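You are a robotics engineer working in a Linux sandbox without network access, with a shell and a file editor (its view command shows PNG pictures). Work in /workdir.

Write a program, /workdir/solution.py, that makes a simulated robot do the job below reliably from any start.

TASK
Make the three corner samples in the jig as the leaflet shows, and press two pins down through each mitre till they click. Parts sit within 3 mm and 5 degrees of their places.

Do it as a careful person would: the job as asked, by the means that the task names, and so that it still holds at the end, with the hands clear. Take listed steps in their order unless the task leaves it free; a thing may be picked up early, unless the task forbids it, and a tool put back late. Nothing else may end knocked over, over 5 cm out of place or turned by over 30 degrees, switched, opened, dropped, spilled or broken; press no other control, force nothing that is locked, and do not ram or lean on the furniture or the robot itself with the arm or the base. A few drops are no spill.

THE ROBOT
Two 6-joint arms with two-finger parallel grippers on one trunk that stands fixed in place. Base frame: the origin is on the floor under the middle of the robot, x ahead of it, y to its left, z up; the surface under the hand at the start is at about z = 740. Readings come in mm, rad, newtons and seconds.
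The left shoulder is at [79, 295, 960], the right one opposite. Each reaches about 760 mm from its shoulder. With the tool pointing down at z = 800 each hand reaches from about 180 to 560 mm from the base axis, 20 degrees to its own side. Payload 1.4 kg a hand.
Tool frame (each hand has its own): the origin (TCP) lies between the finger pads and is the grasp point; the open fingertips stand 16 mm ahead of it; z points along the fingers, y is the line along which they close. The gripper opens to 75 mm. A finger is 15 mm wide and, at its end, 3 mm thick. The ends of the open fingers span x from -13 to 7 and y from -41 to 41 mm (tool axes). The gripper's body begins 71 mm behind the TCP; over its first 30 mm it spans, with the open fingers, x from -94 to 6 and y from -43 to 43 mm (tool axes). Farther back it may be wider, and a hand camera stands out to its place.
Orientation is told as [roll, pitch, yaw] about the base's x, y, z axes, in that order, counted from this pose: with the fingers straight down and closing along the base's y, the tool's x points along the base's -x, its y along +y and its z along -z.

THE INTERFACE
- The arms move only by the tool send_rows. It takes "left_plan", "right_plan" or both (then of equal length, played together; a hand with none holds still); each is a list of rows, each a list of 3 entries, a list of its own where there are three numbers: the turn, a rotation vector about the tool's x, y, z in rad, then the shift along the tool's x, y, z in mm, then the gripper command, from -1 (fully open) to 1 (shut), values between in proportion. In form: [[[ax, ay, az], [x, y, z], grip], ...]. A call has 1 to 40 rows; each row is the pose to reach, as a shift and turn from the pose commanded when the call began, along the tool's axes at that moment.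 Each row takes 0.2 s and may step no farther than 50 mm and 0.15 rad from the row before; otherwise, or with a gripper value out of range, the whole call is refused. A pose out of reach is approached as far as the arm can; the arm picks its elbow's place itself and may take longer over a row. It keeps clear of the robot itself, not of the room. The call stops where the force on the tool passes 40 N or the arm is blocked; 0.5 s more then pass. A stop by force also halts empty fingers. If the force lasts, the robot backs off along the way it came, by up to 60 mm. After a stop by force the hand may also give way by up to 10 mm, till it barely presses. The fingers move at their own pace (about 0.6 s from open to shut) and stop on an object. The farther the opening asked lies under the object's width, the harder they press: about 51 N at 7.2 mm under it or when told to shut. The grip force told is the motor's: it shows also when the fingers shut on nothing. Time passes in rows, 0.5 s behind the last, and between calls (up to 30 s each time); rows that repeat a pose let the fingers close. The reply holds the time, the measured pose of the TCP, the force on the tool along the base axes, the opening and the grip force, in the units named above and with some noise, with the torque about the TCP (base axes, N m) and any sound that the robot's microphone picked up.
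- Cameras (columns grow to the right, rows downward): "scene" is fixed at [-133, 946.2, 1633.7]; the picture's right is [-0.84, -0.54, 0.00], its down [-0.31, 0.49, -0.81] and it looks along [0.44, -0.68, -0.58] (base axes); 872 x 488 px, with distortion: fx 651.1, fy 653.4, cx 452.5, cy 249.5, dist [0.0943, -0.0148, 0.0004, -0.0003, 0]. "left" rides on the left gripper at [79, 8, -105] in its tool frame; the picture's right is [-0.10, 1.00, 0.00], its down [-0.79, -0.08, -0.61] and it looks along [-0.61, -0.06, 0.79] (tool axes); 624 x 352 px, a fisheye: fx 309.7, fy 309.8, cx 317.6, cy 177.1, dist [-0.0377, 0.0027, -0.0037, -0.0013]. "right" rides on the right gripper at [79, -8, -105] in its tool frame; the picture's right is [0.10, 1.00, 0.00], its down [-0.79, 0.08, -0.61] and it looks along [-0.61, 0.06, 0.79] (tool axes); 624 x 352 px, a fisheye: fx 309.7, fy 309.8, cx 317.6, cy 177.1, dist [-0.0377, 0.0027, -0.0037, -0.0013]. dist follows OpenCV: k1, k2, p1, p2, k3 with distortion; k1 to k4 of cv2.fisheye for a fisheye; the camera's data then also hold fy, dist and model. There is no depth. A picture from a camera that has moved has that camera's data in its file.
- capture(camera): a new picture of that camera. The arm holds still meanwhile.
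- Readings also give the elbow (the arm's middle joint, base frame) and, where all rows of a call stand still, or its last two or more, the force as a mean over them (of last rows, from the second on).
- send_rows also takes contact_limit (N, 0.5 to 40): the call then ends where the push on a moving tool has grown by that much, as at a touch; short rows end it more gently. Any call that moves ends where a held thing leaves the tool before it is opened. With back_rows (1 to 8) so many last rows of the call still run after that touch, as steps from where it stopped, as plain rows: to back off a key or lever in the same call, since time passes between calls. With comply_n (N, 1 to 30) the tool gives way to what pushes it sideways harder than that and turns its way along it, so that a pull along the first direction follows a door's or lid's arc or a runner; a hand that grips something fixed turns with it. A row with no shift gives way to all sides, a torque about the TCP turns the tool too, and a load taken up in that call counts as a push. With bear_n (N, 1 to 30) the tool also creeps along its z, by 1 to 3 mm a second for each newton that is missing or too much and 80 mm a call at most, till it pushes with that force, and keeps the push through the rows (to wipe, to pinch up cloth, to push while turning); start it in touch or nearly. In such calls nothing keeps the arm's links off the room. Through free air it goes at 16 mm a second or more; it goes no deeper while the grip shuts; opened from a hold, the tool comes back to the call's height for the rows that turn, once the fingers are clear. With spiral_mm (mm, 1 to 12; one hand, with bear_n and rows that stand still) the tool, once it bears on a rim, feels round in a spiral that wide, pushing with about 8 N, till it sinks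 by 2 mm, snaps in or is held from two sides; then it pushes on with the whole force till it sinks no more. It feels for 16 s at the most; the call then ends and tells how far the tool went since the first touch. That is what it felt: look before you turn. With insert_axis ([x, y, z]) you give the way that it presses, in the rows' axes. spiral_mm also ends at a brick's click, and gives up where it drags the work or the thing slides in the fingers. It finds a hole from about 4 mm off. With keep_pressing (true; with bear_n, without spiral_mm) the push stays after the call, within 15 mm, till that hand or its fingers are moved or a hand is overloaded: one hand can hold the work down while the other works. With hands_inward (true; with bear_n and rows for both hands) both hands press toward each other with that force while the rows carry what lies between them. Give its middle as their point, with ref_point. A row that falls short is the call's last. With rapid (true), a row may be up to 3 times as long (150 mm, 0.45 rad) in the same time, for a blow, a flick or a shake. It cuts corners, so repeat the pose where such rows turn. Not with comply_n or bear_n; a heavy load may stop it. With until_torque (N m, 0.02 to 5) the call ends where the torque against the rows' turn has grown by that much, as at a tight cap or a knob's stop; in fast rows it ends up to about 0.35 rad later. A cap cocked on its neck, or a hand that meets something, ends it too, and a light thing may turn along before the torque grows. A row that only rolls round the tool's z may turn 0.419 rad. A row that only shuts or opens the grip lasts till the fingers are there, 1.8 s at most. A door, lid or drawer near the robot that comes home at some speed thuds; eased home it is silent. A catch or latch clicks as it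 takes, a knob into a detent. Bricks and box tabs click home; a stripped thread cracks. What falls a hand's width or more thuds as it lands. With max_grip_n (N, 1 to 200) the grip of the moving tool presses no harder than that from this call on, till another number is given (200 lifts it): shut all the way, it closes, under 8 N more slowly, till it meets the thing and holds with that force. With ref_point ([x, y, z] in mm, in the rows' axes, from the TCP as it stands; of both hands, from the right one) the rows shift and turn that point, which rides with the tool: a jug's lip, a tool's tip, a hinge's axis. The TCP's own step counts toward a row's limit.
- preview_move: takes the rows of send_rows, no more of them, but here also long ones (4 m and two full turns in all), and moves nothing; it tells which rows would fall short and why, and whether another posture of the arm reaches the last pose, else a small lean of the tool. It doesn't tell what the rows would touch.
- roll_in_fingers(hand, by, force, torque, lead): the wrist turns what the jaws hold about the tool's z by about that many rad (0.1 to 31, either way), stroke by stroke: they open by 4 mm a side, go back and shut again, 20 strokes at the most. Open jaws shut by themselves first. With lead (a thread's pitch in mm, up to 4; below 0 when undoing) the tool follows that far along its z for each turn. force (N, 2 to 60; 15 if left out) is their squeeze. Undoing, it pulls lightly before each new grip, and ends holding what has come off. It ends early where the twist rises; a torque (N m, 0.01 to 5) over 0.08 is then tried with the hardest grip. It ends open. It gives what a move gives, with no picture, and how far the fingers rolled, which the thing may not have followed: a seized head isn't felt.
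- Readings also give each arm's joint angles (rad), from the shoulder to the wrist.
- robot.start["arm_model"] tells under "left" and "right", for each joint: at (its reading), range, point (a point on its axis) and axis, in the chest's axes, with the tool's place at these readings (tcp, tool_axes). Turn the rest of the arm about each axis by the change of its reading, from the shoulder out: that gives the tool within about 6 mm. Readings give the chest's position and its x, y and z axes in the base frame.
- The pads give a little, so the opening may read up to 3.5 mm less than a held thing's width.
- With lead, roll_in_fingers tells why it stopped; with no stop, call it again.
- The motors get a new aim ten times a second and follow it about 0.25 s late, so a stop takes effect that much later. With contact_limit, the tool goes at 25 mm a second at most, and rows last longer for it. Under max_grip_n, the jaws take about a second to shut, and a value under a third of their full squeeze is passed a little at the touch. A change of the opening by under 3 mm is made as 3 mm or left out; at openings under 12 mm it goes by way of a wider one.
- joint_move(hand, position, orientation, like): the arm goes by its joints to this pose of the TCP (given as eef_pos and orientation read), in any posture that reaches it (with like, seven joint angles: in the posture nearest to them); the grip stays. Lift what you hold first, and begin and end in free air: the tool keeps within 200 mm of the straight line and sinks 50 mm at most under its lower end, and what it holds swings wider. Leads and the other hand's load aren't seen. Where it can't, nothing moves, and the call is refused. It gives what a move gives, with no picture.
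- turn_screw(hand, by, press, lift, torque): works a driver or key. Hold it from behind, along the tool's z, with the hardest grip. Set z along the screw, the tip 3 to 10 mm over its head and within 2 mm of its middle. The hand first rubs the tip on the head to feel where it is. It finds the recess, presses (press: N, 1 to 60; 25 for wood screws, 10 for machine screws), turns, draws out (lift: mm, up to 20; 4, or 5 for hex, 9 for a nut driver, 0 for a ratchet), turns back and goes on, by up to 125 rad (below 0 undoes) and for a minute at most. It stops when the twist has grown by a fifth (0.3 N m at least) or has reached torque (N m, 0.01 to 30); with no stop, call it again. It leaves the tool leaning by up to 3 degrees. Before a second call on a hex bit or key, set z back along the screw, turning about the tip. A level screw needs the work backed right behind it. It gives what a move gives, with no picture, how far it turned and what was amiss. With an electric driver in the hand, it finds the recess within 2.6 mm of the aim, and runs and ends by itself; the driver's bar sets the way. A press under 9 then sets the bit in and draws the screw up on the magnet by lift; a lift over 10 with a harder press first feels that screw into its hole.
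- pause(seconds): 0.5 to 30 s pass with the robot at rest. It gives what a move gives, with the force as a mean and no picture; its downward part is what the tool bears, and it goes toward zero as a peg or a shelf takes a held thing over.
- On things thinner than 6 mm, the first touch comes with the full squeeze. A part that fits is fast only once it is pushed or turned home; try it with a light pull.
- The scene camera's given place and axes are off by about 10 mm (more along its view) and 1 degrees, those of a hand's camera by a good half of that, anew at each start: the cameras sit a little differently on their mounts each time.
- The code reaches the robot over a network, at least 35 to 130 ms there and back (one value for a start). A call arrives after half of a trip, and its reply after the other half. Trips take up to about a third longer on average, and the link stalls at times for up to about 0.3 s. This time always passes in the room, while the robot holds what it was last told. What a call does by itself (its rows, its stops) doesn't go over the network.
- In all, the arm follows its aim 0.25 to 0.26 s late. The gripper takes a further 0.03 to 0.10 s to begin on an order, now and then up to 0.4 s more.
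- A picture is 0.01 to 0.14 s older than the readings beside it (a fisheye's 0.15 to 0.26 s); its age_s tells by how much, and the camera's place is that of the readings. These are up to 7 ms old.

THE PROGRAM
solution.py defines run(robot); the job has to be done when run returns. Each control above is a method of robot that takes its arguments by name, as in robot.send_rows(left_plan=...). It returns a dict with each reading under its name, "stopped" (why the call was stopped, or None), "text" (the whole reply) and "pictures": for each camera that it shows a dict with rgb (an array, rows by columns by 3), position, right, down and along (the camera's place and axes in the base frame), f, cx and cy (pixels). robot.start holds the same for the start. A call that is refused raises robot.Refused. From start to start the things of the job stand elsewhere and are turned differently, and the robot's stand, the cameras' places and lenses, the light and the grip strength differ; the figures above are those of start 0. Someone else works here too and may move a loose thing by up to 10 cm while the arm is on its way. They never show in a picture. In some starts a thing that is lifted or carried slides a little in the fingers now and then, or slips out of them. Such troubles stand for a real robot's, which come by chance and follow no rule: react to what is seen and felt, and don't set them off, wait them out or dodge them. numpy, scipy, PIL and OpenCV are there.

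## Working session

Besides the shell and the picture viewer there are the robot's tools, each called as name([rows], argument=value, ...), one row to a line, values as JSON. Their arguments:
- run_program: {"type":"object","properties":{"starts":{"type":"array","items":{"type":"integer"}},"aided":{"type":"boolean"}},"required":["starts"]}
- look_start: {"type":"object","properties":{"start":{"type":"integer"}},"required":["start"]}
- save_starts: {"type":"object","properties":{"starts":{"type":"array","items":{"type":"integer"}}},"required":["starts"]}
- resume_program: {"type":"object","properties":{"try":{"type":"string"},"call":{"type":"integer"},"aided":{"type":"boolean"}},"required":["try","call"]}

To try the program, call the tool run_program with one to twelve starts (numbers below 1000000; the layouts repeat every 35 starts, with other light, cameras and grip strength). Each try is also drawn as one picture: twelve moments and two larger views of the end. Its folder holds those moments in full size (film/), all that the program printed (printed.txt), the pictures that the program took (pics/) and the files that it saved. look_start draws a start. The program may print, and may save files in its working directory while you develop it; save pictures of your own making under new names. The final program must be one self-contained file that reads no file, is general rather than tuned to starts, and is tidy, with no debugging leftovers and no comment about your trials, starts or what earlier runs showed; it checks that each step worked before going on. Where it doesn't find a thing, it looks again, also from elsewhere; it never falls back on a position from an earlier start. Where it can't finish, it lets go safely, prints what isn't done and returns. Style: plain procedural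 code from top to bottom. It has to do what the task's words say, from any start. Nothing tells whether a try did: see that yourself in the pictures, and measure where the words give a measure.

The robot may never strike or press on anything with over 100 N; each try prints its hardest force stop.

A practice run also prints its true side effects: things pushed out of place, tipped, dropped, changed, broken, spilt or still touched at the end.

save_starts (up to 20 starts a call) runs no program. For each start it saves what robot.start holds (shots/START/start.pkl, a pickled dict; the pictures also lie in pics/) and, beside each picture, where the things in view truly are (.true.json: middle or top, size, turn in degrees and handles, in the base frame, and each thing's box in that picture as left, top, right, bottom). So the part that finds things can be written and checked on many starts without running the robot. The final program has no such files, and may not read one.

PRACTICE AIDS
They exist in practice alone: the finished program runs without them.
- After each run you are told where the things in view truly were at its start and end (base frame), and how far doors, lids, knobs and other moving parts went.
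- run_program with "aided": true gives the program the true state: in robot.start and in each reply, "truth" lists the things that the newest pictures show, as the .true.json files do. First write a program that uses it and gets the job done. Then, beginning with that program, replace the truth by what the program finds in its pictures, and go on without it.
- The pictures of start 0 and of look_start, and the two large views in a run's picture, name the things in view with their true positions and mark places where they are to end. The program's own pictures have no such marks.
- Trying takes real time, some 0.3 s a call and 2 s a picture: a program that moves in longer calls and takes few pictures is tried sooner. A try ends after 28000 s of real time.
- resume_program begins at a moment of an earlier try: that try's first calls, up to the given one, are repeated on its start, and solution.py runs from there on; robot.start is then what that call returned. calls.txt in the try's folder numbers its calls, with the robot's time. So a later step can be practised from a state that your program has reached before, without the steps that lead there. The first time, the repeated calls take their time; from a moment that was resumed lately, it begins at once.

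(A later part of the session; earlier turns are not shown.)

```bash
cd /workdir; ls; wc -l src/*.py dev/*.py; cat build.py
```

```text
L
build.py
cz.py
dev
exp
k0.py
k1.py
k2.py
k3.py
lst.py
mont.py
mp.py
ov.py
oz.py
pics
pz.py
runs
shots
solution.py
src
src_bak24
start0
t1.py
t10.py
t11.py
t12.py
t13.py
t2.py
t20.py
t21.py
t22.py
t23.py
t24.py
t25.py
t26.py
t27.py
t28.py
t29.py
t3.py
t30.py
t31.py
t32.py
t4.py
t40.py
t41.py
t42.py
t5.py
t50.py
t51.py
t52.py
t53.py
t54.py
t55.py
t56.py
t57.py
t58.py
t6.py
t7.py
t8.py
t9.py
tg.py
tmp
tr.py
up.py
v
zz.py
   166 src/a_geom.py
   209 src/b_vision.py
   105 src/c_models.py
   329 src/d_arm.py
   259 src/e_plan.py
   290 src/f_find.py
   280 src/g_legs.py
   251 src/h_pins.py
    40 dev/ex.py
    48 dev/hooks.py
    43 dev/kin.py
    16 dev/lint.py
    77 dev/mdl.py
    32 dev/off.py
    46 dev/sim2d.py
     3 dev/sub.py
    21 dev/truth.py
   136 dev/vis.py
  2351 total
import sys,glob
# build.py [experiment.py]  -> solution.py
parts=sorted(glob.glob('/workdir/src/*.py')); s=''.join(open(f).read() for f in parts)
if len(sys.argv)>1:
    s="import os\nos.environ['OMP_NUM_THREADS']=os.environ['OPENBLAS_NUM_THREADS']='1'\n"+s+'\n'+open('/workdir/dev/hooks.py').read()+'\n'+open(sys.argv[1]).read()
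open('/workdir/solution.py','w').write(s); compile(s,'solution.py','exec')
```

```bash
cd /workdir; cat src/a_geom.py src/b_vision.py src/c_models.py
```

```text
"""Makes three mitred corner samples in the pinning jig and pins them.

Lengths are in mm. The world frame is the job board's: its origin is the middle of the board's top, x points away
from the robot and y to the robot's left. Every picture of a hand's camera is matched against a solid model of the
board, which tells where the hand truly is; legs and pins are measured in the same pictures.
"""
import cv2
import numpy as np
from scipy.ndimage import correlate, gaussian_filter, map_coordinates, median_filter
from scipy.spatial import ConvexHull
from scipy.spatial.transform import Rotation

S = {}  # all that the program knows about the robot and the job
HANDS = ('left', 'right')
SIDE = {'left': 1.0, 'right': -1.0}
OTHER = {'left': 'right', 'right': 'left'}
EYE = np.eye(4)
UP = np.array([0.0, 0.0, 1.0])


# ---------------------------------------------------------------- poses

def rot_x(a):
    c, s = np.cos(a), np.sin(a)
    return np.array([[1, 0, 0], [0, c, -s], [0, s, c]])


def rot_y(a):
    c, s = np.cos(a), np.sin(a)
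    return np.array([[c, 0, s], [0, 1, 0], [-s, 0, c]])


def rot_z(a):
    c, s = np.cos(a), np.sin(a)
    return np.array([[c, -s, 0], [s, c, 0], [0, 0, 1]])


def rot_vec(w):
    return cv2.Rodrigues(np.array(w, float))[0]


def vec_of(R):
    return Rotation.from_matrix(R).as_rotvec()


def pose(R, p=(0, 0, 0)):
    T = np.eye(4)
    T[:3, :3], T[:3, 3] = R, p
    return T


def shift(p):
    return pose(np.eye(3), p)


def inv(T):
    return pose(T[:3, :3].T, -T[:3, :3].T @ T[:3, 3])


def apply(T, P):
    return np.asarray(P, float) @ T[:3, :3].T + T[:3, 3]


def twist(x):
    return pose(rot_vec(x[3:]), x[:3])


def untwist(T):
    return np.r_[T[:3, 3], vec_of(T[:3, :3])]


def nudged(T, x):
    """T shifted by x[:3] and turned about its own origin by x[3:], both in the outer axes."""
    return pose(rot_vec(x[3:]) @ T[:3, :3], T[:3, 3] + x[:3])


def offset(T, base):
    """The x with nudged(base, x) == T."""
    return np.r_[T[:3, 3] - base[:3, 3], vec_of(T[:3, :3] @ base[:3, :3].T)]


def turned_about(point, w):
    R = rot_vec(w)
    return pose(R, point - R @ point)


def norm(v):
    return np.linalg.norm(v, axis=-1)


def unit(v):
    v = np.asarray(v, float)
    return v / (norm(v)[..., None] + 1e-12)


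def grid(*axes):
    return np.stack(np.meshgrid(*axes, indexing='ij'), -1).reshape(-1, len(axes))


def firmness(*spread):
    return np.diag(1 / np.array(spread, float) ** 2)


# ---------------------------------------------------------------- the arms' geometry

DOWN = np.diag([-1.0, 1.0, -1.0])
JOINT_LOW = np.array([-2.583, -1.536, 0.40, -1.536, 0.035, -2.059])
JOINT_HIGH = np.array([3.019, 2.059, 3.054, 1.536, 3.107, 2.059])
TCP_FROM_WRIST = np.array([44, 0, 166.3])


def tool_pose(p, yaw=0.0, pitch=0.0):
    """Fingers down, leant away from the robot by pitch and then turned about the vertical by yaw."""
    return pose(rot_z(yaw) @ rot_y(-pitch) @ DOWN, p)


def chain(hand, q):
    """The tool's pose in the base frame, and a point on each joint's axis with that axis."""
    s = -SIDE[hand]
    A = rot_z(s * q[0])
    foot = np.array([60, -s * 300, 960.0])
    shoulder = foot + A @ [20, 0, 0]
    elbow = shoulder + A @ rot_y(q[1]) @ [0, 0, 264]
    cuff = elbow + A @ rot_y(q[1] + q[2] - np.pi / 2) @ [245, 0, 60]
    D = A @ rot_y(q[1] + q[2] + q[3] - np.pi)
    wrist = cuff + D @ [0, 0, -74]
    F = D @ rot_x(-s * (q[4] - np.pi / 2))
    R = F @ rot_z(-s * q[5]) @ DOWN
    axes = np.array([s * A[:, 2], A[:, 1], A[:, 1], A[:, 1], -s * D[:, 0], -s * F[:, 2]])
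    return pose(R, wrist + R @ TCP_FROM_WRIST), np.array([foot, shoulder, elbow, cuff, wrist, wrist]), axes


def forward(hand, q):
    return chain(hand, q)[0]


def inverse(hand, T):
    """Joint angles for tool poses in the base frame. Where the arm is too short, the elbow's is out of range."""
    s, M, fore = -SIDE[hand], T[..., :3, :3] @ DOWN, np.hypot(245, 60)
    x, y, z = np.moveaxis(T[..., :3, 3] - T[..., :3, :3] @ TCP_FROM_WRIST - [60, -s * 300, 960], -1, 0)
    heading = np.arctan2(y, x)
    aside = np.cos(heading)[..., None] * M[..., 1, :] - np.sin(heading)[..., None] * M[..., 0, :]
    lean = np.arctan2(np.cos(heading) * M[..., 0, 2] + np.sin(heading) * M[..., 1, 2], M[..., 2, 2])
    x, z = np.hypot(x, y) + 74 * np.sin(lean) - 20, z + 74 * np.cos(lean)
    r = np.clip(np.hypot(x, z), 20, 263.999 + fore)
    q1 = np.arctan2(x, z) - np.arccos((r * r + 264 ** 2 - fore ** 2) / (2 * r * 264))
    q2 = np.arccos((r * r - 264 ** 2 - fore ** 2) / (2 * 264 * fore)) + np.arctan2(60, 245)
    return np.stack([s * heading, q1, q2, lean + np.pi - q1 - q2, np.pi / 2 + s * np.arcsin(aside[..., 2] * 0.999999),
                     -s * np.arctan2(aside[..., 0], aside[..., 1])], -1)


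def joint_margins(q):
    return np.minimum(q - JOINT_LOW, JOINT_HIGH - q)


def jacobian(hand, q, point=(0, 0, 0)):
    """How a point of the tool moves, and the tool turns, with each joint (base axes)."""
    T, points, axes = chain(hand, q)
    return np.vstack([np.cross(axes, apply(T, point) - points).T, axes.T])


def gravity_torques(hand, q):
    T, points, axes = chain(hand, q)
    centres = np.array([points[1:3].mean(0), points[2:4].mean(0), points[3], points[4], apply(T, [-40, 0, -100])])
    weights = np.outer([1.4, 1.0, 0.45, 0.4, 0.65], -9.81e-3 * UP)
    return np.array([axes[j] @ np.cross(centres - points[j], weights)[max(j - 1, 0):].sum(0) for j in range(6)])


# ---------------------------------------------------------------- solids, as the cameras see them

COLOURS = {'blue': (115, 145, 178), 'green': (95, 135, 112), 'wood': (190, 150, 100), 'black': (55, 55, 57),
           'grey': (128, 130, 134), 'red': (110, 52, 58), 'cut': (135, 130, 120), 'hand': (62, 60, 60),
           'brown': (66, 52, 47), 'gold': (150, 125, 70), 'silver': (125, 130, 130),
           'grey patch': (170, 170, 175), 'red patch': (165, 55, 60), 'unknown': (120, 120, 120)}
MATERIAL = {name: k for k, name in enumerate(COLOURS)}
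LOG_COLOUR = np.log(np.array(list(COLOURS.values()), float))


def box(x0, x1, y0, y1, z0, z1):
    return grid([x0, x1], [y0, y1], [z0, z1]).astype(float)


def prism(axis, a0, a1, profile):
    return np.array([np.insert(np.array(p, float), axis, a) for a in (a0, a1) for p in profile])


def make_body(solids, step=5.0):
    """From convex solids (corners, material): their planes, and points along the edges that show."""
    planes, points, directions, materials = [], [], [], []
    for corners, material in solids:
        faces = []
        for face in ConvexHull(corners).equations:
            if not any(np.abs(face - known).max() < 1e-3 for known in faces):
                faces.append(face)
        faces = np.array(faces)
        planes.append(faces)
        on = np.abs(corners @ faces[:, :3].T + faces[:, 3]) < 2e-3
        for i, j in zip(*np.nonzero(np.tril(on.astype(int) @ on.T >= 2, -1))):
            along = corners[j] - corners[i]
            n = round(norm(along) / (step if norm(along) < 300 else 2 * step) + 0.3)
            points += [corners[i] + along * (k + 0.5) / n for k in range(n)]
            directions += [unit(along)] * n
            materials += [material] * n
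    most = max(len(faces) for faces in planes)
    planes = np.array([faces[np.arange(most) % len(faces)] for faces in planes])
    points, directions = np.array(points), np.array(directions)
    a = unit(np.cross(directions, [0.31, 0.53, 0.79]))
    b = np.cross(directions, a)
    buried = sum((depths(planes, points + 0.04 * (a * np.cos(t) + b * np.sin(t))) < 0).any(1)
                 for t in np.arange(36) * np.pi / 18)
    keep = (buried != 18) & (buried < 35) & (np.array(materials) != 'green')
    keep &= np.isin(np.arange(len(points)), np.unique(points.round(1), axis=0, return_index=True)[1])
    low, high = np.array([c.min(0) for c, _ in solids]), np.array([c.max(0) for c, _ in solids])
    return {'planes': planes, 'low': low, 'high': high, 'centre': (low + high) / 2, 'radius': norm(high - low) / 2,
            'material': np.array([[MATERIAL[m]] * most for _, m in solids]), 'points': points[keep],
            'directions': directions[keep], 'concave': buried[keep] > 18,
            'corners': np.array([c[np.arange(12) % len(c)] for c, _ in solids]),
            'frame': np.vstack([points[keep]] + [c for c, _ in solids])}


def depths(planes, points):
    """For each point and convex solid, how far the point lies outside the solid's farthest face."""
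    flat = planes.reshape(-1, 4)
    return (points @ flat[:, :3].T + flat[:, 3]).reshape(len(points), *planes.shape[:2]).max(2)


def cast(items, rays):
    """The first hit of each ray among items (body, pose in the camera's frame): distance, item, material, normal."""
    distance, who = np.full(len(rays), np.inf), np.full(len(rays), -1)
    material, normal = np.full(len(rays), MATERIAL['unknown']), np.zeros((len(rays), 3))
    for k, (body, T) in enumerate(items):
        origin, local = inv(T)[:3, 3], rays @ T[:3, :3]
        centres = body['centre'] - origin
        ahead = local @ centres.T
        ray, solid = np.nonzero(((centres ** 2).sum(1) - ahead ** 2 < body['radius'] ** 2) & (ahead > -body['radius']))
        if not len(ray):
            continue
        planes = body['planes']
        rate = np.einsum('ikc,ic->ik', planes[solid, :, :3], local[ray])
        rate[np.abs(rate) < 1e-9] = 1e-9
        t = -(planes[:, :, :3] @ origin + planes[:, :, 3])[solid] / rate
        face = np.where(rate < 0, t, -np.inf).argmax(1)
        entry = t[np.arange(len(ray)), face]
        hit = np.nonzero((entry < np.where(rate > 0, t, np.inf).min(1)) & (entry > 0) & (entry < distance[ray]))[0]
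        hit = hit[np.argsort(-entry[hit])]
        distance[ray[hit]], who[ray[hit]] = entry[hit], k
        material[ray[hit]] = body['material'][solid[hit], face[hit]]
        normal[ray[hit]] = planes[solid[hit], face[hit], :3] @ T[:3, :3].T
    return distance, who, material, normal


def prepared(picture):
    axes = np.array([picture['right'], picture['down'], picture['along']]).T
    u, _, v = np.linalg.svd(axes)
    return dict(picture, soft=cv2.GaussianBlur(picture['rgb'].astype(np.float32), (0, 0), 0.7),
                told=pose(u @ v, picture['position']), up=axes[2])


def project(picture, P):
    k, r = picture['dist'], np.hypot(P[..., 0], P[..., 1]) + 1e-9
    if picture['model'] == 'fisheye':
        t = np.minimum(np.arctan2(r, P[..., 2]), 1.45)
        scale = t * np.polyval([k[3], k[2], k[1], k[0], 1], t * t) / r
    else:
        z = np.maximum(P[..., 2], 0.7 * r)
        scale = np.polyval([k[4], k[1], k[0], 1], (r / z) ** 2) / z
    return P[..., :2] * scale[..., None] * [picture['f'], picture['fy']] + [picture['cx'], picture['cy']]


def pixel_rays(picture, uv):
    focal = np.array([picture['f'], picture['fy']])
    a = (np.asarray(uv, float) - [picture['cx'], picture['cy']]) / focal
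    for _ in range(7):
        r = norm(a)[..., None] + 1e-9
        if picture['model'] == 'fisheye':
            rays = np.concatenate([a / r * np.sin(r), np.cos(r)], -1)
        else:
            rays = unit(np.concatenate([a, np.ones_like(r)], -1))
        a = a + 0.97 * (uv - project(picture, rays)) / focal
    return rays


def in_frame(picture, uv):
    height, width = picture['rgb'].shape[:2]
    inside = (np.abs(uv[..., 0] - width / 2) < width / 2 - 3) & (np.abs(uv[..., 1] - height / 2) < height / 2 - 3)
    return inside & ((picture['model'] != 'fisheye') | (norm(uv - [picture['cx'], picture['cy']]) < 297))


def sample(image, uv):
    flat = uv.reshape(-1, 2).astype(np.float32)
    padded = np.vstack([flat, np.zeros((1000 - len(flat) % 1000, 2), np.float32)]).reshape(-1, 1000, 2)
    values = cv2.remap(image, padded, None, cv2.INTER_LINEAR, borderMode=cv2.BORDER_REPLICATE)
    return values.reshape(-1, *image.shape[2:])[:len(flat)].reshape(uv.shape[:-1] + image.shape[2:])


def find_edges(picture, items, k, reach):
    """For the visible edge points of item k: the likeliest edges of the picture within reach pixels across them."""
    body, T = items[k]
    P = apply(T, body['points'])
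    index = np.nonzero(in_frame(picture, project(picture, P)))[0]
    index = index[cast(items, unit(P[index]))[0] > norm(P[index]) - 0.7]
    P, along = P[index], body['directions'][index] @ T[:3, :3].T
    uv, rays, across = project(picture, P), unit(P), np.cross(unit(P), along)
    tangent = unit(project(picture, P + 0.1 * along) - uv)
    normal = tangent[:, ::-1] * [1, -1]
    normal *= np.sign(((project(picture, P + 0.1 * across) - uv) * normal).sum(1))[:, None]

    # What the model shows on either side tells whether an edge is to be expected, and in which colours.
    distance, who, material, facing = [
        a.reshape(4, len(P), *a.shape[1:]) for a in
        cast(items, np.vstack([unit(rays + unit(across) * s / picture['f']) for s in (-2.2, -0.4, 0.4, 2.2)]))]
    alike = (material[1:] == material[:-1]) & (who[1:] == who[:-1])
    same_face = alike & (((facing[1:] * facing[:-1]).sum(2) > 0.99) | (who[1:] < 0))
    colour = LOG_COLOUR[material] + np.log(0.62 + 0.38 * np.clip(facing @ picture['up'], -0.3, 1))[..., None]
    expected, outline, clean = colour[2] - colour[1], material[1] != material[2], same_face[0] & same_face[2]
    unknown = (material[1:3] == MATERIAL['unknown']).any(0)
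    use = (norm(across) > 0.25) & ~same_face[1] & ((who == k) | (distance > 0.98 * norm(P) - 1)).all(0)
    use &= outline if reach > 8 or body.get('outline only') else clean | outline & alike[0] & alike[2]
    worth = np.where(outline, 1.0, np.where(np.abs(expected[:, 0]) > 0.15, 0.6, 0.3)) * np.where(clean, 1, 0.4)
    worth *= np.where(unknown, 0.4, 1) * np.where(body['concave'][index] & ~outline, 0.3, 1)
    index, uv, normal, tangent, expected, worth, unknown = [
        a[use] for a in (index, uv, normal, tangent, expected, worth, unknown)]

    g = 2 if reach < 8 else 1
    steps = np.arange(-(reach + 3) * g, (reach + 3) * g + 1) / g
    line = uv[:, None] + steps[:, None] * normal[:, None]
    profile = sum(sample(picture['soft'], line + t * tangent[:, None]) for t in (-1.5, 0, 1.5)) / 3
    slope = norm(profile[:, 2 * g:] - profile[:, :-2 * g])
    before, peak, after = [slope[:, g + d:slope.shape[1] - g + d] for d in (-1, 0, 1)]
    at = steps[2 * g:-2 * g] + np.clip((before - after) / np.minimum(before - 2 * peak + after, -1e-6), -1, 1) / 2 / g
    change = np.log(profile[:, 4 * g:] + 8) - np.log(profile[:, :-4 * g] + 8)
    light, light_due = change.mean(2), expected.mean(1)[:, None]
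    tint, tint_due = change - light[..., None], (expected - light_due)[:, None]
    likely = np.exp(-0.5 * (norm(tint - 0.8 * tint_due) / (0.13 + 0.3 * norm(tint_due))) ** 2)
    likely *= np.where((light * light_due < 0) & (np.abs(light_due) > 0.15) & (norm(tint_due) < 0.3), 0.15, 1)
    weight = np.where(unknown[:, None], 0.7, likely) * peak ** 2 / (peak ** 2 + 14.0 ** 2)
    weight *= (peak >= before) & (peak > after) & in_frame(picture, line[:, 2 * g:-2 * g])
    best = np.argsort(-weight, axis=1)[:, :4]
    return {'points': body['points'][index], 'normal': normal, 'worth': worth,
            'at': (uv * normal).sum(1)[:, None] + np.take_along_axis(at, best, 1),
            'weight': np.take_along_axis(weight, best, 1)}


def match_edges(picture, edges, T, sigma):
    """Each edge point's place across its edge, its miss in pixels and its weight, with the body at T."""
    place = (project(picture, apply(T, edges['points'])) * edges['normal']).sum(1)
    miss = edges['at'] - place[:, None]
    weight = edges['weight'] / (1 + (miss / sigma) ** 2 / 2) ** 2
    best = np.arange(len(place)), weight.argmax(1)
    return place, miss[best], weight[best] * edges['worth']


def refine(X, views, prior, reaches):
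    """Moves the pose X till the model's edges lie on the pictures' edges.

    views(X) lists (picture, items in its camera's frame, the items that count); prior is the firmness of X as given.
    Gives the pose, the share of the expected edges that was found, how much was expected, and the firmness gained.
    """
    start = X
    for reach in reaches:
        found = [(v, k, find_edges(picture, items, k, reach))
                 for v, (picture, items, counted) in enumerate(views(X)) for k in counted]
        for sigma in np.geomspace(reach / 1.5, max(0.55, reach / 5), 4):
            now, varied = views(X), [views(X @ twist(x)) for x in np.eye(6) * 1e-4]
            gained, pull, share, due = np.zeros((6, 6)), np.zeros(6), 0.0, 1e-6
            for v, k, edges in found:
                picture = now[v][0]
                place, miss, weight = match_edges(picture, edges, now[v][1][k][1], sigma)
                moved = project(picture, np.array([apply(other[v][1][k][1], edges['points']) for other in varied]))
                J = ((moved * edges['normal']).sum(2) - place) / 1e-4
                gained += (J * weight) @ J.T / sigma ** 2
                pull += (J * weight) @ miss / sigma ** 2
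                share, due = share + weight.sum(), due + edges['worth'].sum()
            X = X @ twist(np.linalg.solve(gained + prior, pull - prior @ untwist(inv(start) @ X)))
    return {'pose': X, 'score': share / due, 'due': due, 'gained': gained}


# ---------------------------------------------------------------- the things of the job

LEG_COLOURS = ('red', 'grey', 'black')
STATION_Y = {'red': -125.0, 'grey': 0.0, 'black': 125.0}
BEADS = {'red': 'gold', 'grey': 'grey', 'black': 'silver'}
LEG_AXES = {'upright': [0, 1, 2], 'lying': [0, 2, 1]}  # the axes along its thickness, its width and its length
JIG_X = 60.4
POCKET_RIM, CHANNEL_RIM, SAMPLE_TOP = 56.4, 98.7, 111.5
HOLES_Y = (43.0, 34.0)  # along a lying leg, from its middle
PIN_PLACES = [np.array([-60.0, 100.0 - 40 * k, 25.0]) for k in range(6)]  # the tops of their heads
PIN_LENGTH = 25.0


def wall(axis, a0, a1, inner, outer, z0, z1):
    """A wall along an axis, with a lead-in on its inner side."""
    lead = inner + 2.1 * np.sign(outer - inner)
    return prism(axis, a0, a1, [(inner, z0), (outer, z0), (outer, z1), (lead, z1), (inner, z1 - 2.3)])


def board_body():
    wood = [box(-71.8, -47.6, -112.2, 112.2, 0, 11.6)]
    for x, inward in ((6.1, 1), (114.4, -1)):
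        for s in (1, -1):
            wood += [box(x, x + 30.3 * inward, 204.2 * s, 198.9 * s, 0, 5.7),
                     box(x, x + 5.3 * inward, 198.9 * s, 173.9 * s, 0, 5.7)]
    for x, y in ((-90, 300), (-5, 370), (80, 335)):
        for s in (1, -1):
            wood += [wall(0, x - 17.4, x + 17.4, y + 15.1 * s, y + 23.1 * s, 0, 21.8),
                     wall(1, y - 15.1, y + 15.1, x + 9.4 * s, x + 17.4 * s, 0, 21.8),
                     wall(1, -368.2, -290.5, x + 0.4 + 9.4 * s, x + 0.4 + 17.4 * s, 0, 24.7)]
        wood += [wall(0, x - 9, x + 9.8, -360.2, -368.2, 0, 24.7), box(x - 9, x + 9.8, -360.2, -290.5, 0, 7.1),
                 box(x + 2.3, x + 9.8, -360.2, -290.5, 7.1, 13.4)]
    flat = [(box(-164.5, 164.5, -429.6, 429.6, -9, 0), 'blue'), (box(-215, 420, -440, 440, -40, -9), 'green')]
    return make_body(flat + [(corners, 'wood') for corners in wood])


def jig_body():
    x, half, outer = JIG_X, 9.43, 17.4
    wood, patches = [box(15.5, 104.7, -194.9, 194.9, 0, 11.4)], []
    for colour, y in STATION_Y.items():
        wood += [wall(0, x - outer, x + outer, y + 50.3, y + 58.2, 11.4, POCKET_RIM),
                 box(x - outer, x + outer, y - 57.9, y + 19.7, 11.4, 81.4),
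                 box(x + 1.95, x + half, y - 50, y + 19.7, 81.4, 87.3),
                 wall(0, x - half, x + half, y - 50, y - 57.9, 81.4, CHANNEL_RIM)]
        for s in (1, -1):
            wood += [wall(1, y + 19.7, y + 50.3, x + half * s, x + outer * s, 11.4, POCKET_RIM),
                     wall(1, y - 57.9, y + 19.7, x + half * s, x + outer * s, 81.4, CHANNEL_RIM)]
        patches.append((box(20.5, 36.5, y - 25, y + 15, 11.4, 11.7), 'black' if colour == 'black' else colour + ' patch'))
    return make_body([(corners, 'wood') for corners in wood] + patches)


def leg_body(kind, colour):
    """A leg about its middle, with the axes that it has in the jig."""
    order = LEG_AXES[kind]
    profile = ([(0, 0), (23.8, 0), (23.8, 15.4), (20.7, 17.7), (0, 17.7)],
               [(23.8, 8), (29.8, 8), (29.8, 11), (23.8, 15.4)])  # (from the outer face, from the back)
    body = make_body([(np.array([(9 - v, 15 - u, a) for u, v in part for a in (-50, 50 - u)])[:, order], colour)
                      for part in profile], step=2.5)
    back, outer, end = np.moveaxis(body['planes'][:, :, order], -1, 0)
    if colour == 'red':
        body['material'][(back > 0.9) | (outer < -0.9)] = MATERIAL['brown']
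    body['material'][0, (back[0] < -0.7) & (outer[0] < -0.4)] = MATERIAL[BEADS[colour]]
    body['material'][np.abs(end) > 0.5] = MATERIAL['cut']
    return body


def seat(leg):
    """Where a leg belongs."""
    y = STATION_Y[leg['colour']]
    middle = (JIG_X, y + 35, SAMPLE_TOP - 50) if leg['kind'] == 'upright' else (JIG_X, y, SAMPLE_TOP - 15)
    return S['jig'] @ shift(middle)


def finger_body(side):
    # Each section: z, the near and the far edge's x, the pad's y at those edges, and the back's y.
    sections = [(16, 6.5, -5.9, 0, 0, 2.8), (-10.7, 6.4, -28.5, 0, 0.7, 7.6), (-40.7, 6.5, -56.3, 1.4, 2.8, 20),
                (-53, 6.8, -80, 2, 3.6, 23.2)]
    rings = [np.array([(near, a, z), (near, back, z), (far, b, z), (far, b + 0.7 * (back - a), z)]) * [1, side, 1]
             for z, near, far, a, b, back in sections]
    return dict(make_body([(np.vstack(pair), 'hand') for pair in zip(rings, rings[1:])], step=2.5), **{'outline only': True})


def build_models():
    S['board body'], S['jig body'] = board_body(), jig_body()
    S['leg body'] = {(kind, colour): leg_body(kind, colour) for kind in ('upright', 'lying') for colour in LEG_COLOURS}
    S['finger body'] = {side: finger_body(side) for side in (1, -1)}
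    S['root body'] = {side: make_body([(box(-94, 9, 2 * side, 25 * side, -75, -53.01), 'hand')], 8) for side in (1, -1)}
    S['palm body'] = make_body([(box(-96, 14, -50, 50, -100, -66), 'hand')], 8)
    S['pin body'] = make_body([(box(-2, 2, -2, 2, -PIN_LENGTH, 0), 'hand')])
    S['housing body'] = make_body([(box(*sides), 'hand') for sides in (
        (-99, 14, -52, 52, -104, -53), (-81, -7, -37, 37, -205, -104), (14, 65, -16, 16, -122, -94),
        (61, 105, -26, 26, -134, -88))], 12)
    S['shelf body'] = make_body([(box(-200, 150, -420, 420, 600, 905), 'hand')], 12)
    S['room body'] = make_body([(box(-215, 700, -900, 900, -60, -9), 'green'), (box(-215, 0, 495, 680, -9, 25), 'green'),
                                (prism(1, -220, 220, [(225, -9), (430, -9), (430, 256), (350, 256)]), 'wood')], 12)
    S['unseen body'] = make_body([(box(-215, 260, -470, 520, -9, 100), 'green')])
    S['grasps'] = {kind: leg_grasps(kind) for kind in LEG_AXES}


def hand_items(T, gap):
    """The fingers, their roots and the palm of a tool at T."""
    return [(S[part][side], T @ shift((0, side * gap / 2, 0))) for part in ('finger body', 'root body')
            for side in (1, -1)] + [(S['palm body'], T)]
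```

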